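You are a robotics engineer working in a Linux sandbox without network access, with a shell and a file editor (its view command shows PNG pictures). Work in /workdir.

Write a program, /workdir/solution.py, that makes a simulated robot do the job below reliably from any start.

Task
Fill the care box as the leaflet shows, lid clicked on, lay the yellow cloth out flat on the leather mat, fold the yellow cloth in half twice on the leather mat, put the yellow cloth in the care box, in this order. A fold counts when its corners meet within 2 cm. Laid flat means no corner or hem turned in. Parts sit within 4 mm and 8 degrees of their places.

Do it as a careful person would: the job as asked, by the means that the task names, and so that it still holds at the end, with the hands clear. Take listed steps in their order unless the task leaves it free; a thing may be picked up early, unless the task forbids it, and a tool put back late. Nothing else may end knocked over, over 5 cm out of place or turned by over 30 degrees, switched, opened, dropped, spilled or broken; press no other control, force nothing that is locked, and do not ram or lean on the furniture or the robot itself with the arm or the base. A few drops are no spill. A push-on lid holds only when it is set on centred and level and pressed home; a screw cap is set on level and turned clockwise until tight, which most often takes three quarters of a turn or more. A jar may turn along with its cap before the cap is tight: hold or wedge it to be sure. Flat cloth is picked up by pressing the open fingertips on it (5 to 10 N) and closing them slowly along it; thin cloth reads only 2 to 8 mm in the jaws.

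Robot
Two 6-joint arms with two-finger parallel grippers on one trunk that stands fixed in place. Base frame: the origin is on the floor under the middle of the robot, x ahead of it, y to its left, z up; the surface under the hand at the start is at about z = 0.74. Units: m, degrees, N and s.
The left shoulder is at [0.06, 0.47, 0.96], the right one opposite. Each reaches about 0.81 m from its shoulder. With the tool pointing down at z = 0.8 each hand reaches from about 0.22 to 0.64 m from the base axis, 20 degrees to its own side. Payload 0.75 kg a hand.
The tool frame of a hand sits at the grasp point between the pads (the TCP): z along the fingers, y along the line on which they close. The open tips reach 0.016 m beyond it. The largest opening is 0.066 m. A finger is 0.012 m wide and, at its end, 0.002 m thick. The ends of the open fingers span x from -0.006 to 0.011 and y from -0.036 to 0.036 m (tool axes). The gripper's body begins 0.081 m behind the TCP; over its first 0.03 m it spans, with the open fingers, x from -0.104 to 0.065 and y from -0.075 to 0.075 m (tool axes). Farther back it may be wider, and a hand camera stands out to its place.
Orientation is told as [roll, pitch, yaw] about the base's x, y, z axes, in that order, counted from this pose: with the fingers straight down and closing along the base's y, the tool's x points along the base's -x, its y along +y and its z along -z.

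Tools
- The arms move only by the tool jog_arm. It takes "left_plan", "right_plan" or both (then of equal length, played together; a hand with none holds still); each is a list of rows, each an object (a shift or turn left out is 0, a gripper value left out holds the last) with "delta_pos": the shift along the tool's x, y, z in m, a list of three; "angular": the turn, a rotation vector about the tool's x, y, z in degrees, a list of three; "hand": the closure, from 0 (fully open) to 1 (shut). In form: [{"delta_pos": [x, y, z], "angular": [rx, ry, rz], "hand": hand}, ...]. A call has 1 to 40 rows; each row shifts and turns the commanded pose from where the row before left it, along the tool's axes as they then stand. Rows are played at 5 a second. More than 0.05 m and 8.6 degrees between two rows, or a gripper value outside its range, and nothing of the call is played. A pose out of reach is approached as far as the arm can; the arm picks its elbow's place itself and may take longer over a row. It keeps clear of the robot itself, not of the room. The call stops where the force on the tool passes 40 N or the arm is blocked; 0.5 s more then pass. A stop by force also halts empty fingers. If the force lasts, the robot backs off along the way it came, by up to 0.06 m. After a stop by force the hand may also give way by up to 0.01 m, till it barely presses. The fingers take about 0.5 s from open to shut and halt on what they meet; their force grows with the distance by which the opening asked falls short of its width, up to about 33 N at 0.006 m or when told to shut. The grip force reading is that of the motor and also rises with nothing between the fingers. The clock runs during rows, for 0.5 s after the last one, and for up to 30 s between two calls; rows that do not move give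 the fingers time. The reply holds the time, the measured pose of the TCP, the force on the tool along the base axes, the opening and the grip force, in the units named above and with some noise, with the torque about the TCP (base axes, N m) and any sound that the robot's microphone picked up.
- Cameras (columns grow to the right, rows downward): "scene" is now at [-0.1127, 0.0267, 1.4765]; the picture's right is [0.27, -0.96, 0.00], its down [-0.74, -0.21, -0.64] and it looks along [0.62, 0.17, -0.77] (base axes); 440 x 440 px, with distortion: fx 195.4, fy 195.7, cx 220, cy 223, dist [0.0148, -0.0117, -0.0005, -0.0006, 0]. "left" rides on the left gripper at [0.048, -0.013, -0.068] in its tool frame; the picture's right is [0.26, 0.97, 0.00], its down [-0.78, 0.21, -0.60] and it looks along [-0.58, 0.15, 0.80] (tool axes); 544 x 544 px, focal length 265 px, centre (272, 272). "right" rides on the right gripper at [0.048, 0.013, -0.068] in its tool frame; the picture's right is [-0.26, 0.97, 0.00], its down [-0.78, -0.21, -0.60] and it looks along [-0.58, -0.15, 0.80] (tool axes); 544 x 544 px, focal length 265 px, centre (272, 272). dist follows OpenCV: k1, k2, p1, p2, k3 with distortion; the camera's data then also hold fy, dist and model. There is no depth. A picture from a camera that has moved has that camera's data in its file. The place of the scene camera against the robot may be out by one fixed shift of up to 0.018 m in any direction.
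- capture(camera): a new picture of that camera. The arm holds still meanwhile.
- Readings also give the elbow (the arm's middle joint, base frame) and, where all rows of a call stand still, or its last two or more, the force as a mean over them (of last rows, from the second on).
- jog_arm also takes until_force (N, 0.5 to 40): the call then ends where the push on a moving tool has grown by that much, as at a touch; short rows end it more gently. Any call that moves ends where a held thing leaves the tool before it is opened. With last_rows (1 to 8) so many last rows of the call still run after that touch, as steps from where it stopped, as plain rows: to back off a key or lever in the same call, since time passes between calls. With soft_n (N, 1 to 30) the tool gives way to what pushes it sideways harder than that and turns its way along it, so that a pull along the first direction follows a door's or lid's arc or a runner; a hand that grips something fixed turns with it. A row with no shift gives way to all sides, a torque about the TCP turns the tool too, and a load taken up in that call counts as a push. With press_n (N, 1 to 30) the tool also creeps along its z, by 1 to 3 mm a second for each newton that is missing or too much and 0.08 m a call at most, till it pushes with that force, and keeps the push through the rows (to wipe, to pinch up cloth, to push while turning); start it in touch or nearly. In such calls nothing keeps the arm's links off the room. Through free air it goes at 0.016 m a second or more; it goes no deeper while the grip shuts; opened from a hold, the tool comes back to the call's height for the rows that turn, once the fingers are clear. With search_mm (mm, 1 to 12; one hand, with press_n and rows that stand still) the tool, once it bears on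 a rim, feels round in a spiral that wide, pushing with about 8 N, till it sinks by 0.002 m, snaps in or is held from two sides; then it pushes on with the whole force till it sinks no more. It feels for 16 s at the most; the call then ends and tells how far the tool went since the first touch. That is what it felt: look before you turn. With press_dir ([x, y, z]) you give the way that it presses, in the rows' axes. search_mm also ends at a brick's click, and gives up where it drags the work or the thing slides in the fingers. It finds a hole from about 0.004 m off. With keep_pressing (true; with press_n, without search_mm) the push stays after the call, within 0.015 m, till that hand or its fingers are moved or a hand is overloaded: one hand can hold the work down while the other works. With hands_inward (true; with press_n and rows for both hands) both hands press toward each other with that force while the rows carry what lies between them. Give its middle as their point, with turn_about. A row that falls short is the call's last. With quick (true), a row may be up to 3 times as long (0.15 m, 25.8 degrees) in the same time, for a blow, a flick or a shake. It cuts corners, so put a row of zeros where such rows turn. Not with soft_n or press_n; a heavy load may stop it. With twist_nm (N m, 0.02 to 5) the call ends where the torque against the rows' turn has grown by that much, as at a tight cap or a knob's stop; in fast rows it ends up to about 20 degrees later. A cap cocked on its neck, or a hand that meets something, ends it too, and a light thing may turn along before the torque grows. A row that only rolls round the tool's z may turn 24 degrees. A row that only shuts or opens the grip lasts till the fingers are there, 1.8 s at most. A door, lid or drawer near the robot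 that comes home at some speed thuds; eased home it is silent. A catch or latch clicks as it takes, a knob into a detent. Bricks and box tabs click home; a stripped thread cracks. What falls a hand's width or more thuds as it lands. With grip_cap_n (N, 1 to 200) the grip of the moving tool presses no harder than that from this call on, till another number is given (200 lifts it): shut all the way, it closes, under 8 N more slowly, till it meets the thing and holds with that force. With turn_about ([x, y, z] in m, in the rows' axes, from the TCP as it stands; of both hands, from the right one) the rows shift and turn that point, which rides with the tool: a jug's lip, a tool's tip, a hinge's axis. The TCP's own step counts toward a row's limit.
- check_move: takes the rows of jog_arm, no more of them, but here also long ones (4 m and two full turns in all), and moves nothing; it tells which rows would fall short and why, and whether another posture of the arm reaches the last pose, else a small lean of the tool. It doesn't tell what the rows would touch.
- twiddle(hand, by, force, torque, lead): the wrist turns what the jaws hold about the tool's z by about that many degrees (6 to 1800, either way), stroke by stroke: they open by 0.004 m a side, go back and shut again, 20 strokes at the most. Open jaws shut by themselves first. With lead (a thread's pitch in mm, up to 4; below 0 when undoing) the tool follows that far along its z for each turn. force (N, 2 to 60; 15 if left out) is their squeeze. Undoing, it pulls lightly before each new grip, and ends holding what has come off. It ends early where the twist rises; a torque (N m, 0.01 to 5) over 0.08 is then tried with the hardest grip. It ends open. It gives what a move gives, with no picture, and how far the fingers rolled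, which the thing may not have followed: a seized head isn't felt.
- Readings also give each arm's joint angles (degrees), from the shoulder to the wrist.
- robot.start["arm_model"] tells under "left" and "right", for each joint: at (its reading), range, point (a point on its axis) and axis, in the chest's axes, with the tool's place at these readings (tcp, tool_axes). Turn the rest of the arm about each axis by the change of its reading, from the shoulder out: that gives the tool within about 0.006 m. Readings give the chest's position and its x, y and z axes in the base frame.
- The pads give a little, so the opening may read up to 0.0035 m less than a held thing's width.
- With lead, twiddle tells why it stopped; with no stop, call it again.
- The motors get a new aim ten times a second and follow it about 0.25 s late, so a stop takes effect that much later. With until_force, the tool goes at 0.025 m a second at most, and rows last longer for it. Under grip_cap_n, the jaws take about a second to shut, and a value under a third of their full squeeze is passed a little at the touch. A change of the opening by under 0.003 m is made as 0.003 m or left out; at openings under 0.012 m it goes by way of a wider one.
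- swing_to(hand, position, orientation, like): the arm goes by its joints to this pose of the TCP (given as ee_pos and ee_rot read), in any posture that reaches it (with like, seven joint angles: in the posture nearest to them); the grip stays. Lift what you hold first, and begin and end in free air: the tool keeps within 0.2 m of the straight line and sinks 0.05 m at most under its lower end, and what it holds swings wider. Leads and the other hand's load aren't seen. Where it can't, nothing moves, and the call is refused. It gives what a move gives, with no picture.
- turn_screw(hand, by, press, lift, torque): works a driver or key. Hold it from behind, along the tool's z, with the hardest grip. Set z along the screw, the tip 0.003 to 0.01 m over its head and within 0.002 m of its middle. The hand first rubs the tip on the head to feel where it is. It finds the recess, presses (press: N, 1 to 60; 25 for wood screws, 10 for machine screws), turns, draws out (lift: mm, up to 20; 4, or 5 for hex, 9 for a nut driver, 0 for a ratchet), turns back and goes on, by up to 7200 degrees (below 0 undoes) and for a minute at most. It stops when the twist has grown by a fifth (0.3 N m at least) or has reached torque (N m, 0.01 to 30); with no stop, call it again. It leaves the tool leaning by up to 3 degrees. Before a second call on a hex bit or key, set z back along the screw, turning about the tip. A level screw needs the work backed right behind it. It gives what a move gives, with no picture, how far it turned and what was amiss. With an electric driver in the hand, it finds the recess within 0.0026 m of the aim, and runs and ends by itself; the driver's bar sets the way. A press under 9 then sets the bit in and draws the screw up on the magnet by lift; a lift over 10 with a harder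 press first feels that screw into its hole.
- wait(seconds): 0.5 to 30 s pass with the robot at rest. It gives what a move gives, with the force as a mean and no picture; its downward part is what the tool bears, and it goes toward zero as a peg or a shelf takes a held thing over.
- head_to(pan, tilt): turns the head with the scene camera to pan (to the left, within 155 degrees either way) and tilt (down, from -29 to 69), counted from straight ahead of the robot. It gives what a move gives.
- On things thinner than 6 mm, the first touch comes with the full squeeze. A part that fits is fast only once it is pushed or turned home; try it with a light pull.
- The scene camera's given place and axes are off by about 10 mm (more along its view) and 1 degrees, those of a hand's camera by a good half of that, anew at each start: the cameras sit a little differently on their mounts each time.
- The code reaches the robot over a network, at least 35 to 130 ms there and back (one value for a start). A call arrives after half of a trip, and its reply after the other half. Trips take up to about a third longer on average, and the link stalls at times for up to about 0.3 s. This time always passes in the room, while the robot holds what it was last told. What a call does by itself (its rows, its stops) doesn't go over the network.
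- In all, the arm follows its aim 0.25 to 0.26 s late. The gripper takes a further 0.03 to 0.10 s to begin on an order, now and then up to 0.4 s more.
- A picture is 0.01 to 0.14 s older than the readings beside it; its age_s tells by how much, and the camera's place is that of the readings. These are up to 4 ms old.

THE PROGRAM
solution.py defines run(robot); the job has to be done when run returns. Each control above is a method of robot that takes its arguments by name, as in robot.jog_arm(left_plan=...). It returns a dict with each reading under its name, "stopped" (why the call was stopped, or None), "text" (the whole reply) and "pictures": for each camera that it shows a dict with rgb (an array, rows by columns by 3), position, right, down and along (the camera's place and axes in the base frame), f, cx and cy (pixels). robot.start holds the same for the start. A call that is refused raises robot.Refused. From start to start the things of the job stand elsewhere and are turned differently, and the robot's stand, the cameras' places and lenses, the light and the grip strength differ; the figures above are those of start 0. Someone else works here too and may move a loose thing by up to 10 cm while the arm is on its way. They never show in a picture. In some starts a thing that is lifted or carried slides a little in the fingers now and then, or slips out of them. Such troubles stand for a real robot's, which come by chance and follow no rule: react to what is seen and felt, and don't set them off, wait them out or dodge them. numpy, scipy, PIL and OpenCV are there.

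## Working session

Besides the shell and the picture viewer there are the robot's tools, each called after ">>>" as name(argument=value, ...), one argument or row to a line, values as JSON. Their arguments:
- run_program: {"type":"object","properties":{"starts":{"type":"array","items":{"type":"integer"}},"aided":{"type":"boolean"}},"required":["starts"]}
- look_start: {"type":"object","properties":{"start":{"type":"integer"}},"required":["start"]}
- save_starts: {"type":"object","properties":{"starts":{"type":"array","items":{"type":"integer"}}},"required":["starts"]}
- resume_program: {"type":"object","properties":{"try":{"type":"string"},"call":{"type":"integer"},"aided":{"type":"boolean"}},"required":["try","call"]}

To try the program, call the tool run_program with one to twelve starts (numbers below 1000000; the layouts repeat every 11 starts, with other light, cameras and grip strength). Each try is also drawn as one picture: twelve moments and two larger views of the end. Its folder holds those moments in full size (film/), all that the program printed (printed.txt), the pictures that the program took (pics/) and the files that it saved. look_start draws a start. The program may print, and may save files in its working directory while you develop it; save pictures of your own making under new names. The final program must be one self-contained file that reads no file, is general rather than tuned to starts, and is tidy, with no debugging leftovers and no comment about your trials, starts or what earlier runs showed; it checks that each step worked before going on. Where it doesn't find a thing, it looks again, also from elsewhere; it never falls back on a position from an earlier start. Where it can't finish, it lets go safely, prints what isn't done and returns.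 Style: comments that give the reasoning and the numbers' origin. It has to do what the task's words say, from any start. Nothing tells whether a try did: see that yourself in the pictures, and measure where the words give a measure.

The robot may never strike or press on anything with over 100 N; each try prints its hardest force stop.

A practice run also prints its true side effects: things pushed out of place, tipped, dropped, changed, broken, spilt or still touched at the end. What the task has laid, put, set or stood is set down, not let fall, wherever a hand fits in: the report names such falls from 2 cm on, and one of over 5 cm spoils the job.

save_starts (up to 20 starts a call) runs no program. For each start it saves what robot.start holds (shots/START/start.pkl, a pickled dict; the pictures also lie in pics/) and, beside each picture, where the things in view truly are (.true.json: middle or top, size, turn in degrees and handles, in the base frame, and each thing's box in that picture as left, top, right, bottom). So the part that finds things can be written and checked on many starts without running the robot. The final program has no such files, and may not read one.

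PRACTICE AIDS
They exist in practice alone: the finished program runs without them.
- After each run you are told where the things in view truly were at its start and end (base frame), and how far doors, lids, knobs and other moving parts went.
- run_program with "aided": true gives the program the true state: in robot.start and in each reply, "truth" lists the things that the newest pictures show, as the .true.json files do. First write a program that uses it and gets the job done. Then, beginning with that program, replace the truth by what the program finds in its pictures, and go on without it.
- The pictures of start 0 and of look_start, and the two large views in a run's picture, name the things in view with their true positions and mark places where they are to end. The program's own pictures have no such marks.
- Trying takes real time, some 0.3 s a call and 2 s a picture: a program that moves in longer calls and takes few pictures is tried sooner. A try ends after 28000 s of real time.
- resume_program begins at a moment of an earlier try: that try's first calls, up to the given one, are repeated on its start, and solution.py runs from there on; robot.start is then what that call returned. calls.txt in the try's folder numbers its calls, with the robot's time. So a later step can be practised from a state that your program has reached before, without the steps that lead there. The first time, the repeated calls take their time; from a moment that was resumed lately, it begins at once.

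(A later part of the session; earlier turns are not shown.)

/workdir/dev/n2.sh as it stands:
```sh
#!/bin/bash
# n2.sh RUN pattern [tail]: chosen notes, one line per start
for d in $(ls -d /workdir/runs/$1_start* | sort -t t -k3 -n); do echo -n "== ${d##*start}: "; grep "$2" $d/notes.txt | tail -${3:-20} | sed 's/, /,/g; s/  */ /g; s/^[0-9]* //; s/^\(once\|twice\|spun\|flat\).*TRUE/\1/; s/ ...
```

>>> run_program(
  starts=[5,9,16,23,25,26,29,31,2,24,27,32],
  aided=true,
)

```text
start 5: the program ran to its end; ended at 426 s after 271 calls; force stops 0; side effects: care cloth is still touched; picture: runs/165_start5/film.png
truly, at the start (base frame, m): care box middle [0.471, 0.415, 0.753], turned -11.0 degrees; polish tin middle [0.521, -0.056, 0.759], turned 172.0 degrees; polish brush middle [0.608, -0.087, 0.757], turned 102.0 degrees; polish tin lid middle [0.522, -0.142, 0.745], turned 95.0 degrees; yellow cloth middle [0.389, -0.132, 0.758], its own corners [[0.358, -0.022, 0.741], [0.364, -0.124, 0.741], [0.49, -0.228, 0.741], [0.319, -0.151, 0.741]], 24% lying open; leather mat top [0.455, 0.195, 0.742], turned -90.0 degrees; care box top [0.464, 0.378, 0.747], turned -11.0 degrees; drip pan middle [0.315, -0.26, 0.745], turned -90.0 degrees; drip pan middle [0.41, -0.26, 0.745], turned -90.0 degrees; drip pan middle [0.315, -0.355, 0.745], turned -90.0 degrees; drip pan middle [0.5, -0.307, 0.745], turned -90.0 degrees; drip pan middle [0.41, -0.355, 0.745], turned -90.0 degrees; short candle arm middle [0.585, -0.32, 0.767], turned -90.0 degrees
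truly, at the end (base frame, m): care box middle [0.449, 0.503, 0.751], turned -90.0 degrees; polish tin middle [0.521, -0.056, 0.759], turned 172.0 degrees; polish brush middle [0.608, -0.087, 0.757], turned 102.0 degrees; polish tin lid middle [0.522, -0.142, 0.745], turned 95.0 degrees; yellow cloth middle [0.475, 0.185, 0.75], its own corners [[0.481, 0.314, 0.745], [0.455, 0.166, 0.782], [0.549, 0.154, 0.745], [0.476, 0.31, 0.743]], 30% lying open; leather mat top [0.455, 0.195, 0.742], turned -90.0 degrees; care box top [0.412, 0.503, 0.745], turned -90.0 degrees; drip pan middle [0.41, -0.26, 0.745], turned -90.0 degrees; drip pan middle [0.315, -0.26, 0.745], turned -90.0 degrees; drip pan middle [0.5, -0.307, 0.745], turned -90.0 degrees; care kit leaflet middle [0.821, 0.158, 0.873], turned -92.0 degrees; short candle arm middle [0.585, -0.32, 0.767], turned -90.0 degrees; drip pan middle [0.41, -0.355, 0.745], turned -90.0 degrees; drip pan middle [0.315, -0.355, 0.745], turned -90.0 degrees
Miss("the hand's way was blocked")

start 9: the program ran to its end; ended at 406 s after 266 calls; force stops 0; side effects: care cloth on the floor; picture: runs/165_start9/film.png
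truly, at the start (base frame, m): care box middle [0.414, 0.419, 0.753], turned 177.0 degrees; polish tin middle [0.59, -0.036, 0.759], turned -91.0 degrees; polish brush middle [0.645, -0.203, 0.757], turned -90.0 degrees; polish tin lid middle [0.522, -0.143, 0.745], turned 49.0 degrees; yellow cloth middle [0.389, -0.132, 0.758], its own corners [[0.358, -0.022, 0.741], [0.364, -0.124, 0.741], [0.49, -0.229, 0.741], [0.319, -0.151, 0.741]], 24% lying open; leather mat top [0.455, 0.195, 0.742], turned -90.0 degrees; care box top [0.416, 0.456, 0.746], turned 177.0 degrees; long candle arm middle [0.31, -0.595, 0.769], turned -90.0 degrees; candlestick foot middle [0.49, -0.595, 0.819], turned -90.0 degrees; care kit leaflet middle [0.771, 0.144, 0.873], turned -89.0 degrees; drip pan middle [0.41, -0.355, 0.745], turned -90.0 degrees; drip pan middle [0.315, -0.355, 0.745], turned -90.0 degrees
truly, at the end (base frame, m): care box middle [0.444, 0.503, 0.751], turned -90.0 degrees; polish tin middle [0.59, -0.036, 0.759], turned -91.0 degrees; polish brush middle [0.645, -0.203, 0.757], turned -90.0 degrees; polish tin lid middle [0.522, -0.143, 0.745], turned 49.0 degrees; leather mat top [0.455, 0.195, 0.742], turned -90.0 degrees; care box top [0.407, 0.503, 0.745], turned -90.0 degrees; drip pan middle [0.315, -0.355, 0.745], turned -90.0 degrees; drip pan middle [0.41, -0.355, 0.745], turned -90.0 degrees; long candle arm middle [0.31, -0.595, 0.769], turned -90.0 degrees; drip pan middle [0.315, -0.26, 0.745], turned -90.0 degrees; drip pan middle [0.41, -0.26, 0.745], turned -90.0 degrees; drip pan middle [0.5, -0.307, 0.745], turned -90.0 degrees; candlestick foot middle [0.49, -0.595, 0.819], turned -90.0 degrees; short candle arm middle [0.585, -0.32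, 0.767], turned -90.0 degrees
Miss('the cloth is not to be seen')

start 16: the program ran to its end; ended at 441 s after 289 calls; force stops 0; side effects: none; picture: runs/165_start16/film.png
truly, at the start (base frame, m): care box middle [0.472, 0.415, 0.753], turned -11.0 degrees; polish tin middle [0.521, -0.056, 0.759], turned 172.0 degrees; polish brush middle [0.608, -0.088, 0.757], turned 102.0 degrees; polish tin lid middle [0.521, -0.142, 0.745], turned 95.0 degrees; yellow cloth middle [0.389, -0.132, 0.758], its own corners [[0.358, -0.022, 0.741], [0.364, -0.124, 0.741], [0.49, -0.229, 0.741], [0.319, -0.151, 0.741]], 24% lying open; leather mat top [0.455, 0.195, 0.742], turned -90.0 degrees; care box top [0.465, 0.378, 0.747], turned -11.0 degrees; drip pan middle [0.315, -0.26, 0.745], turned -90.0 degrees; drip pan middle [0.41, -0.26, 0.745], turned -90.0 degrees
truly, at the end (base frame, m): care box middle [0.447, 0.504, 0.751], turned -91.0 degrees; polish tin middle [0.521, -0.056, 0.759], turned 172.0 degrees; polish brush middle [0.608, -0.088, 0.757], turned 102.0 degrees; polish tin lid middle [0.521, -0.142, 0.745], turned 95.0 degrees; yellow cloth middle [0.384, 0.171, 0.75], its own corners [[0.44, 0.31, 0.743], [0.408, 0.138, 0.749], [0.41, 0.159, 0.743], [0.475, 0.28, 0.743]], 38% lying open; leather mat top [0.455, 0.195, 0.742], turned -90.0 degrees; care box top [0.41, 0.505, 0.745], turned -91.0 degrees; drip pan middle [0.315, -0.355, 0.745], turned -90.0 degrees; drip pan middle [0.41, -0.355, 0.745], turned -90.0 degrees; long candle arm middle [0.31, -0.595, 0.769], turned -90.0 degrees; drip pan middle [0.315, -0.26, 0.745], turned -90.0 degrees; drip pan middle [0.41, -0.26, 0.745], turned -90.0 degrees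; drip pan middle [0.5, -0.307, 0.745], turned -90.0 degrees; candlestick foot middle [0.49, -0.595, 0.819], turned -90.0 degrees; short candle arm middle [0.585, -0.32, 0.767], turned -90.0 degrees

start 23: the program ran to its end; ended at 453 s after 302 calls; force stops 0; side effects: none; picture: runs/165_start23/film.png
truly, at the start (base frame, m): care box middle [0.424, 0.459, 0.752], turned 81.0 degrees; polish tin middle [0.517, -0.023, 0.759], turned -69.0 degrees; polish brush middle [0.651, -0.134, 0.757], turned 77.0 degrees; polish tin lid middle [0.557, -0.11, 0.745], turned 173.0 degrees; yellow cloth middle [0.389, -0.132, 0.758], its own corners [[0.358, -0.022, 0.741], [0.364, -0.124, 0.741], [0.49, -0.228, 0.741], [0.319, -0.151, 0.741]], 24% lying open; leather mat top [0.455, 0.195, 0.742], turned -90.0 degrees; care box top [0.461, 0.453, 0.746], turned 81.0 degrees; drip pan middle [0.315, -0.26, 0.745], turned -90.0 degrees; drip pan middle [0.41, -0.26, 0.745], turned -90.0 degrees; drip pan middle [0.315, -0.355, 0.745], turned -90.0 degrees
truly, at the end (base frame, m): care box middle [0.458, 0.5, 0.751], turned -92.0 degrees; polish tin middle [0.517, -0.023, 0.759], turned -69.0 degrees; polish brush middle [0.651, -0.134, 0.757], turned 77.0 degrees; polish tin lid middle [0.557, -0.11, 0.745], turned 173.0 degrees; yellow cloth middle [0.391, 0.167, 0.747], its own corners [[0.461, 0.294, 0.745], [0.406, 0.184, 0.748], [0.466, 0.13, 0.758], [0.466, 0.293, 0.745]], 37% lying open; leather mat top [0.455, 0.195, 0.742], turned -90.0 degrees; care box top [0.421, 0.501, 0.745], turned -92.0 degrees; drip pan middle [0.315, -0.355, 0.745], turned -90.0 degrees; drip pan middle [0.41, -0.355, 0.745], turned -90.0 degrees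; long candle arm middle [0.31, -0.595, 0.769], turned -90.0 degrees; drip pan middle [0.315, -0.26, 0.745], turned -90.0 degrees; drip pan middle [0.41, -0.26, 0.745], turned -90.0 degrees; drip pan middle [0.5, -0.307, 0.745], turned -90.0 degrees; candlestick foot middle [0.49, -0.595, 0.819], turned -90.0 degrees; short candle arm middle [0.585, -0.32, 0.767], turned -90.0 degrees

start 25: the program ran to its end; ended at 451 s after 301 calls; force stops 0; side effects: care cloth is still touched; picture: runs/165_start25/film.png
truly, at the start (base frame, m): care box middle [0.387, 0.442, 0.752], turned -178.0 degrees; polish tin middle [0.661, 0.179, 0.76], turned -9.0 degrees; polish brush middle [0.559, -0.066, 0.757], turned -2.0 degrees; polish tin lid middle [0.614, -0.151, 0.745], turned 100.0 degrees; yellow cloth middle [0.389, -0.132, 0.758], its own corners [[0.358, -0.022, 0.741], [0.364, -0.124, 0.741], [0.49, -0.229, 0.741], [0.319, -0.151, 0.741]], 24% lying open; leather mat top [0.455, 0.195, 0.742], turned -90.0 degrees; care box top [0.385, 0.479, 0.746], turned -178.0 degrees; drip pan middle [0.315, -0.26, 0.745], turned -90.0 degrees; drip pan middle [0.41, -0.26, 0.745], turned -90.0 degrees
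truly, at the end (base frame, m): care box middle [0.457, 0.502, 0.751], turned -90.0 degrees; polish tin middle [0.661, 0.179, 0.76], turned -9.0 degrees; polish brush middle [0.555, -0.07, 0.757], turned 8.0 degrees; polish tin lid middle [0.614, -0.151, 0.745], turned 100.0 degrees; yellow cloth middle [0.476, 0.071, 0.753], its own corners [[0.509, 0.205, 0.743], [0.458, 0.068, 0.76], [0.496, 0.051, 0.745], [0.521, 0.2, 0.743]], 29% lying open; leather mat top [0.455, 0.195, 0.742], turned -90.0 degrees; care box top [0.42, 0.502, 0.745], turned -90.0 degrees; drip pan middle [0.41, -0.26, 0.745], turned -90.0 degrees; drip pan middle [0.315, -0.26, 0.745], turned -90.0 degrees; drip pan middle [0.5, -0.307, 0.745], turned -90.0 degrees; short candle arm middle [0.585, -0.32, 0.767], turned -90.0 degrees; drip pan middle [0.41, -0.355, 0.745], turned -90.0 degrees; drip pan middle [0.315, -0.355, 0.745], turned -90.0 degrees; care kit leaflet middle [0.813, 0.159, 0.873], turned -87.0 degrees
Miss('the cloth slipped')

start 26: the program ran to its end; ended at 431 s after 284 calls; force stops 0; side effects: none; picture: runs/165_start26/film.png
truly, at the start (base frame, m): care box middle [0.489, 0.428, 0.752], turned -101.0 degrees; polish tin middle [0.465, -0.044, 0.759], turned -2.0 degrees; polish brush middle [0.68, -0.155, 0.757], turned -9.0 degrees; polish tin lid middle [0.568, -0.142, 0.745], turned 91.0 degrees; yellow cloth middle [0.389, -0.132, 0.758], its own corners [[0.358, -0.022, 0.741], [0.364, -0.124, 0.741], [0.49, -0.229, 0.741], [0.319, -0.151, 0.741]], 24% lying open; leather mat top [0.455, 0.195, 0.742], turned -90.0 degrees; care box top [0.453, 0.435, 0.746], turned -101.0 degrees; long candle arm middle [0.31, -0.595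, 0.769], turned -90.0 degrees; candlestick foot middle [0.49, -0.595, 0.819], turned -90.0 degrees; drip pan middle [0.315, -0.355, 0.745], turned -90.0 degrees; drip pan middle [0.41, -0.355, 0.745], turned -90.0 degrees; care kit leaflet middle [0.796, 0.173, 0.873], turned -96.0 degrees; candlestick leaflet middle [0.779, -0.595, 0.873], turned -90.0 degrees
truly, at the end (base frame, m): care box middle [0.5, 0.523, 0.751], turned -90.0 degrees; polish tin middle [0.465, -0.044, 0.759], turned -2.0 degrees; polish brush middle [0.68, -0.155, 0.757], turned -9.0 degrees; polish tin lid middle [0.568, -0.142, 0.745], turned 91.0 degrees; yellow cloth middle [0.379, 0.166, 0.746], its own corners [[0.434, 0.317, 0.743], [0.44, 0.104, 0.749], [0.444, 0.113, 0.744], [0.463, 0.282, 0.744]], 41% lying open; leather mat top [0.455, 0.195, 0.742], turned -90.0 degrees; care box top [0.463, 0.523, 0.745], turned -90.0 degrees; drip pan middle [0.315, -0.355, 0.745], turned -90.0 degrees; drip pan middle [0.41, -0.355, 0.745], turned -90.0 degrees; long candle arm middle [0.31, -0.595, 0.769], turned -90.0 degrees; drip pan middle [0.315, -0.26, 0.745], turned -90.0 degrees; drip pan middle [0.41, -0.26, 0.745], turned -90.0 degrees; drip pan middle [0.5, -0.307, 0.745], turned -90.0 degrees; candlestick foot middle [0.49, -0.595, 0.819], turned -90.0 degrees; short candle arm middle [0.585, -0.32, 0.767], turned -90.0 degrees; care kit leaflet middle [0.796, 0.173, 0.873], turned -96.0 degrees

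start 29: the program ran to its end; ended at 468 s after 299 calls; force stops 1, the hardest at 40 N; side effects: care cloth is still touched; picture: runs/165_start29/film.png
truly, at the start (base frame, m): care box middle [0.454, 0.416, 0.753], turned 59.0 degrees; polish tin middle [0.493, -0.046, 0.759], turned -85.0 degrees; polish brush middle [0.628, -0.075, 0.757], turned -74.0 degrees; polish tin lid middle [0.661, 0.113, 0.747], turned 31.0 degrees; yellow cloth middle [0.389, -0.132, 0.758], its own corners [[0.358, -0.022, 0.741], [0.364, -0.124, 0.741], [0.49, -0.229, 0.741], [0.319, -0.151, 0.741]], 24% lying open; leather mat top [0.455, 0.195, 0.742], turned -90.0 degrees; care box top [0.486, 0.397, 0.747], turned 59.0 degrees; long candle arm middle [0.31, -0.595, 0.769], turned -90.0 degrees; candlestick foot middle [0.49, -0.595, 0.819], turned -90.0 degrees; drip pan middle [0.41, -0.355, 0.745], turned -90.0 degrees; drip pan middle [0.315, -0.355, 0.745], turned -90.0 degrees
truly, at the end (base frame, m): care box middle [0.441, 0.503, 0.751], turned -91.0 degrees; polish tin middle [0.493, -0.046, 0.759], turned -85.0 degrees; polish brush middle [0.628, -0.075, 0.757], turned -74.0 degrees; polish tin lid middle [0.661, 0.113, 0.747], turned 31.0 degrees; yellow cloth middle [0.45, 0.084, 0.75], its own corners [[0.482, 0.212, 0.744], [0.48, 0.105, 0.754], [0.494, 0.103, 0.755], [0.483, 0.204, 0.743]], 28% lying open; leather mat top [0.455, 0.195, 0.742], turned -90.0 degrees; care box top [0.404, 0.503, 0.745], turned -91.0 degrees; drip pan middle [0.41, -0.26, 0.745], turned -90.0 degrees; drip pan middle [0.315, -0.26, 0.745], turned -90.0 degrees; drip pan middle [0.5, -0.307, 0.745], turned -90.0 degrees; short candle arm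 middle [0.585, -0.32, 0.767], turned -90.0 degrees; drip pan middle [0.41, -0.355, 0.745], turned -90.0 degrees; drip pan middle [0.315, -0.355, 0.745], turned -90.0 degrees; care kit leaflet middle [0.809, 0.185, 0.873], turned -90.0 degrees
Miss("the hand's way was blocked")

start 31: the program ran to its end; ended at 479 s after 326 calls; force stops 0; side effects: none; picture: runs/165_start31/film.png
truly, at the start (base frame, m): care box middle [0.414, 0.419, 0.753], turned 177.0 degrees; polish tin middle [0.59, -0.036, 0.759], turned -91.0 degrees; polish brush middle [0.645, -0.203, 0.757], turned -90.0 degrees; polish tin lid middle [0.522, -0.143, 0.745], turned 49.0 degrees; yellow cloth middle [0.389, -0.132, 0.758], its own corners [[0.358, -0.022, 0.741], [0.364, -0.124, 0.741], [0.49, -0.228, 0.741], [0.319, -0.151, 0.741]], 24% lying open; leather mat top [0.455, 0.195, 0.742], turned -90.0 degrees; care box top [0.416, 0.456, 0.746], turned 177.0 degrees; drip pan middle [0.315, -0.26, 0.745], turned -90.0 degrees; drip pan middle [0.41, -0.26, 0.745], turned -90.0 degrees; drip pan middle [0.315, -0.355, 0.745], turned -90.0 degrees; drip pan middle [0.5, -0.307, 0.745], turned -90.0 degrees; drip pan middle [0.41, -0.355, 0.745], turned -90.0 degrees; care kit leaflet middle [0.77, 0.144, 0.873], turned -89.0 degrees; short candle arm middle [0.585, -0.32, 0.767], turned -90.0 degrees
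truly, at the end (base frame, m): care box middle [0.445, 0.503, 0.751], turned -90.0 degrees; polish tin middle [0.59, -0.036, 0.759], turned -91.0 degrees; polish brush middle [0.645, -0.203, 0.757], turned -90.0 degrees; polish tin lid middle [0.522, -0.143, 0.745], turned 49.0 degrees; yellow cloth middle [0.365, 0.179, 0.749], its own corners [[0.437, 0.311, 0.744], [0.401, 0.207, 0.744], [0.43, 0.108, 0.746], [0.44, 0.281, 0.743]], 37% lying open; leather mat top [0.455, 0.195, 0.742], turned -90.0 degrees; care box top [0.408, 0.503, 0.745], turned -90.0 degrees; drip pan middle [0.315, -0.355, 0.745], turned -90.0 degrees; drip pan middle [0.41, -0.355, 0.745], turned -90.0 degrees; long candle arm middle [0.31, -0.595, 0.769], turned -90.0 degrees; drip pan middle [0.315, -0.26, 0.745], turned -90.0 degrees; drip pan middle [0.41, -0.26, 0.745], turned -90.0 degrees; drip pan middle [0.5, -0.307, 0.745], turned -90.0 degrees; candlestick foot middle [0.49, -0.595, 0.819], turned -90.0 degrees; short candle arm middle [0.585, -0.32, 0.767], turned -90.0 degrees

start 2: the program ran to its end; ended at 505 s after 331 calls; force stops 0; side effects: none; picture: runs/165_start2/film.png
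truly, at the start (base frame, m): care box middle [0.457, 0.382, 0.753], turned 84.0 degrees; polish tin middle [0.476, -0.088, 0.759], turned -104.0 degrees; polish brush middle [0.615, -0.075, 0.757], turned -3.0 degrees; polish tin lid middle [0.607, -0.167, 0.745], turned 68.0 degrees; yellow cloth middle [0.389, -0.132, 0.758], its own corners [[0.358, -0.022, 0.741], [0.364, -0.124, 0.741], [0.49, -0.229, 0.741], [0.319, -0.151, 0.741]], 24% lying open; leather mat top [0.455, 0.195, 0.742], turned -90.0 degrees; care box top [0.494, 0.378, 0.747], turned 84.0 degrees; drip pan middle [0.315, -0.26, 0.745], turned -90.0 degrees; drip pan middle [0.41, -0.26, 0.745], turned -90.0 degrees; drip pan middle [0.5, -0.307, 0.745], turned -90.0 degrees; drip pan middle [0.315, -0.355, 0.745], turned -90.0 degrees; drip pan middle [0.41, -0.355, 0.745], turned -90.0 degrees; short candle arm middle [0.585, -0.32, 0.767], turned -90.0 degrees
truly, at the end (base frame, m): care box middle [0.441, 0.502, 0.751], turned -91.0 degrees; polish tin middle [0.476, -0.088, 0.759], turned -104.0 degrees; polish brush middle [0.615, -0.075, 0.757], turned -3.0 degrees; polish tin lid middle [0.607, -0.167, 0.745], turned 68.0 degrees; yellow cloth middle [0.387, 0.171, 0.747], its own corners [[0.441, 0.308, 0.743], [0.426, 0.157, 0.744], [0.44, 0.163, 0.744], [0.47, 0.293, 0.749]], 39% lying open; leather mat top [0.455, 0.195, 0.742], turned -90.0 degrees; care box top [0.404, 0.503, 0.745], turned -91.0 degrees; drip pan middle [0.315, -0.355, 0.745], turned -90.0 degrees; drip pan middle [0.41, -0.355, 0.745], turned -90.0 degrees; long candle arm middle [0.31, -0.595, 0.769], turned -90.0 degrees; drip pan middle [0.315, -0.26, 0.745], turned -90.0 degrees; drip pan middle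 [0.41, -0.26, 0.745], turned -90.0 degrees; drip pan middle [0.5, -0.307, 0.745], turned -90.0 degrees; candlestick foot middle [0.49, -0.595, 0.819], turned -90.0 degrees; short candle arm middle [0.585, -0.32, 0.767], turned -90.0 degrees; care kit leaflet middle [0.798, 0.187, 0.873], turned -89.0 degrees

start 24: the program ran to its end; ended at 138 s after 98 calls; force stops 0; side effects: care cloth on the floor; picture: runs/165_start24/film.png
truly, at the start (base frame, m): care box middle [0.457, 0.382, 0.753], turned 84.0 degrees; polish tin middle [0.476, -0.088, 0.759], turned -104.0 degrees; polish brush middle [0.615, -0.075, 0.757], turned -3.0 degrees; polish tin lid middle [0.607, -0.167, 0.745], turned 68.0 degrees; yellow cloth middle [0.389, -0.132, 0.758], its own corners [[0.358, -0.022, 0.741], [0.364, -0.124, 0.741], [0.49, -0.229, 0.741], [0.319, -0.151, 0.741]], 24% lying open; leather mat top [0.455, 0.195, 0.742], turned -90.0 degrees; care box top [0.494, 0.378, 0.747], turned 84.0 degrees; drip pan middle [0.315, -0.26, 0.745], turned -90.0 degrees; drip pan middle [0.41, -0.26, 0.745], turned -90.0 degrees; drip pan middle [0.315, -0.355, 0.745], turned -90.0 degrees
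truly, at the end (base frame, m): care box middle [0.44, 0.499, 0.751], turned -91.0 degrees; polish tin middle [0.476, -0.088, 0.759], turned -104.0 degrees; polish brush middle [0.615, -0.075, 0.757], turned -3.0 degrees; polish tin lid middle [0.607, -0.167, 0.745], turned 68.0 degrees; yellow cloth middle [0.242, 0.308, 0.012], its own corners [[0.099, 0.329, 0.001], [0.225, 0.14, 0.006], [0.288, 0.257, 0.001], [0.284, 0.384, 0.001]], 42% lying open; leather mat top [0.455, 0.195, 0.742], turned -90.0 degrees; care box top [0.403, 0.5, 0.745], turned -91.0 degrees; flat offcut middle [0.265, 0.752, 0.888], turned -173.0 degrees; drip pan middle [0.315, -0.355, 0.745], turned -90.0 degrees; drip pan middle [0.41, -0.355, 0.745], turned -90.0 degrees; long candle arm middle [0.31, -0.595, 0.769], turned -90.0 degrees; drip pan middle [0.315, -0.26, 0.745], turned -90.0 degrees; drip pan middle [0.41, -0.26, 0.745], turned -90.0 degrees; drip pan middle [0.5, -0.307, 0.745], turned -90.0 degrees; large forged hook middle [0.07, 0.73, 0.883], turned -172.0 degrees; candlestick foot middle [0.49, -0.595, 0.819], turned -90.0 degrees
Trouble('the cloth does not lie flat')

start 27: the program ran to its end; ended at 453 s after 285 calls; force stops 0; side effects: none; picture: runs/165_start27/film.png
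truly, at the start (base frame, m): care box middle [0.471, 0.415, 0.753], turned -11.0 degrees; polish tin middle [0.521, -0.056, 0.759], turned 172.0 degrees; polish brush middle [0.608, -0.087, 0.757], turned 102.0 degrees; polish tin lid middle [0.522, -0.142, 0.745], turned 95.0 degrees; yellow cloth middle [0.389, -0.132, 0.758], its own corners [[0.358, -0.022, 0.741], [0.364, -0.124, 0.741], [0.49, -0.228, 0.741], [0.319, -0.151, 0.741]], 24% lying open; leather mat top [0.455, 0.195, 0.742], turned -90.0 degrees; care box top [0.464, 0.378, 0.747], turned -11.0 degrees; drip pan middle [0.315, -0.26, 0.745], turned -90.0 degrees; drip pan middle [0.41, -0.26, 0.745], turned -90.0 degrees; drip pan middle [0.315, -0.355, 0.745], turned -90.0 degrees; drip pan middle [0.41, -0.355, 0.745], turned -90.0 degrees; drip pan middle [0.5, -0.307, 0.745], turned -90.0 degrees
truly, at the end (base frame, m): care box middle [0.45, 0.502, 0.751], turned -90.0 degrees; polish tin middle [0.521, -0.056, 0.759], turned 172.0 degrees; polish brush middle [0.608, -0.087, 0.757], turned 102.0 degrees; polish tin lid middle [0.522, -0.142, 0.745], turned 95.0 degrees; yellow cloth middle [0.262, 0.106, 0.745], its own corners [[0.303, 0.195, 0.756], [0.301, 0.172, 0.762], [0.267, 0.14, 0.748], [0.303, 0.187, 0.761]], 17% lying open; leather mat top [0.455, 0.195, 0.742], turned -90.0 degrees; care box top [0.413, 0.502, 0.745], turned -90.0 degrees; drip pan middle [0.315, -0.355, 0.745], turned -90.0 degrees; drip pan middle [0.41, -0.355, 0.745], turned -90.0 degrees; long candle arm middle [0.31, -0.595, 0.769], turned -90.0 degrees; drip pan middle [0.315, -0.26, 0.745], turned -90.0 degrees; drip pan middle [0.41, -0.26, 0.745], turned -90.0 degrees; drip pan middle [0.5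, -0.307, 0.745], turned -90.0 degrees; candlestick foot middle [0.49, -0.595, 0.819], turned -90.0 degrees; short candle arm middle [0.585, -0.32, 0.767], turned -90.0 degrees
Miss('no edge')

start 32: the program ran to its end; ended at 452 s after 304 calls; force stops 0; side effects: none; picture: runs/165_start32/film.png
truly, at the start (base frame, m): care box middle [0.491, 0.42, 0.753], turned -123.0 degrees; polish tin middle [0.479, -0.052, 0.759], turned 141.0 degrees; polish brush middle [0.599, -0.077, 0.757], turned -94.0 degrees; polish tin lid middle [0.688, -0.198, 0.745], turned -65.0 degrees; yellow cloth middle [0.389, -0.132, 0.758], its own corners [[0.358, -0.022, 0.741], [0.364, -0.124, 0.741], [0.49, -0.229, 0.741], [0.319, -0.151, 0.741]], 24% lying open; leather mat top [0.455, 0.195, 0.742], turned -90.0 degrees; care box top [0.46, 0.441, 0.746], turned -123.0 degrees; long candle arm middle [0.31, -0.595, 0.769], turned -90.0 degrees; candlestick foot middle [0.49, -0.595, 0.819], turned -90.0 degrees
truly, at the end (base frame, m): care box middle [0.449, 0.503, 0.751], turned -90.0 degrees; polish tin middle [0.479, -0.052, 0.759], turned 141.0 degrees; polish brush middle [0.599, -0.077, 0.757], turned -94.0 degrees; polish tin lid middle [0.688, -0.198, 0.745], turned -65.0 degrees; yellow cloth middle [0.368, 0.161, 0.749], its own corners [[0.453, 0.289, 0.743], [0.36, 0.197, 0.744], [0.349, 0.126, 0.785], [0.457, 0.268, 0.743]], 36% lying open; leather mat top [0.455, 0.195, 0.742], turned -90.0 degrees; care box top [0.412, 0.503, 0.745], turned -90.0 degrees; drip pan middle [0.315, -0.355, 0.745], turned -90.0 degrees; drip pan middle [0.41, -0.355, 0.745], turned -90.0 degrees; long candle arm middle [0.31, -0.595, 0.769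], turned -90.0 degrees; drip pan middle [0.315, -0.26, 0.745], turned -90.0 degrees; drip pan middle [0.41, -0.26, 0.745], turned -90.0 degrees; drip pan middle [0.5, -0.307, 0.745], turned -90.0 degrees; candlestick foot middle [0.49, -0.595, 0.819], turned -90.0 degrees; short candle arm middle [0.585, -0.32, 0.767], turned -90.0 degrees
```

```bash
cd /workdir; dev/n2.sh 165 'P mid\|P h_\|no grip' | head -120
```

```text
== 2: mid A [457,332] D [-8,6] B [-25,16,19] C [-10,-9,4] 773|h_shake A [431,322] D [9,-10] B [-2,15,19] C [18,-46,2] 797|h_smooth A [439,325] D [8,-11] B [2,21,3] C [33,-21,0] 765|
== 5: mid A [448,347] D [-5,0] B [-15,9,4] C [-11,-24,1] 767|h_full A [465,303] D [-3,-4] B [-6,-26,0] C [-17,-50,-1] 781|h_smooth A [465,311] D [-3,-5] B [-5,51,1] C [-6,33,3] 774|
== 9: mid A [461,321] D [-4,-3] B [-13,0,1] C [-15,-17,10] 764|h_smooth A [464,317] D [-4,-1] B [-1,2,1] C [4,-8,2] 760|h_shake A [460,295] D [-1,-4] B [1,-18,1] C [-2,1,0] 776|
== 16: mid A [447,343] D [-3,-2] B [-21,10,9] C [-27,-19,4] 769|h_shake A [473,277] D [-3,-19] B [-20,17,6] C [-35,0,3] 773|h_smooth A [483,281] D [-5,-20] B [-21,18,2] C [-27,9,3] 763|
== 23: mid A [447,335] D [-6,1] B [-16,11,2] C [-17,-10,6] 774|h_half A [459,305] D [-6,2] B [-7,7,2] C [-1,-12,5] 759|h_smooth A [463,308] D [-5,2] B [-6,6,2] C [7,-9,3] 764|
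== 24: 
== 25: mid A [456,339] D [-3,-4] B [-26,8,5] C [-29,-81,2] 764|h_smooth A [460,342] D [0,-3] B [-19,9,4] C [-12,-58,2] 762|h_full A [473,318] D [-1,-4] B [-23,-35,2] C [-32,-38,2] 778|
== 26: mid A [458,323] D [-3,0] B [-9,-5,4] C [-6,-23,1] 763|h_shake A [436,325] D [9,-17] B [-3,-10,4] C [-18,-9,2] 773|h_smooth A [442,325] D [12,-17] B [0,-10,2] C [-6,-7,2] 759|
== 27: mid A [435,355] D [-3,-4] B [-15,6,10] C [-13,-24,32] 777|h_smooth A [443,363] D [-3,-4] B [-13,7,3] C [-10,0,2] 761|h_full A [441,302] D [1,-5] B [10,-27,1] C [-39,-14,-1] 772|
== 29: mid A [447,340] D [-5,1] B [-16,14,4] C [-7,-62,12] 774|h_full A [450,301] D [-3,-2] B [-11,12,0] C [-23,7,0] 783|h_smooth A [436,229] D [-4,-3] B [-22,91,0] C [-34,89,1] 772|
== 31: mid A [461,342] D [-2,-6] B [-17,3,2] C [-31,-29,27] 779|h_smooth A [453,323] D [-1,-5] B [16,17,3] C [0,4,7] 769|h_shake A [446,308] D [-4,-3] B [16,8,5] C [-4,10,6] 774|
== 32: mid A [448,331] D [-3,-4] B [-6,3,11] C [-21,-71,6] 778|h_shake A [457,313] D [1,-11] B [-2,1,6] C [-30,-59,10] 772|h_smooth A [464,320] D [1,-11] B [-2,1,2] C [-8,-6,4] 773|
```

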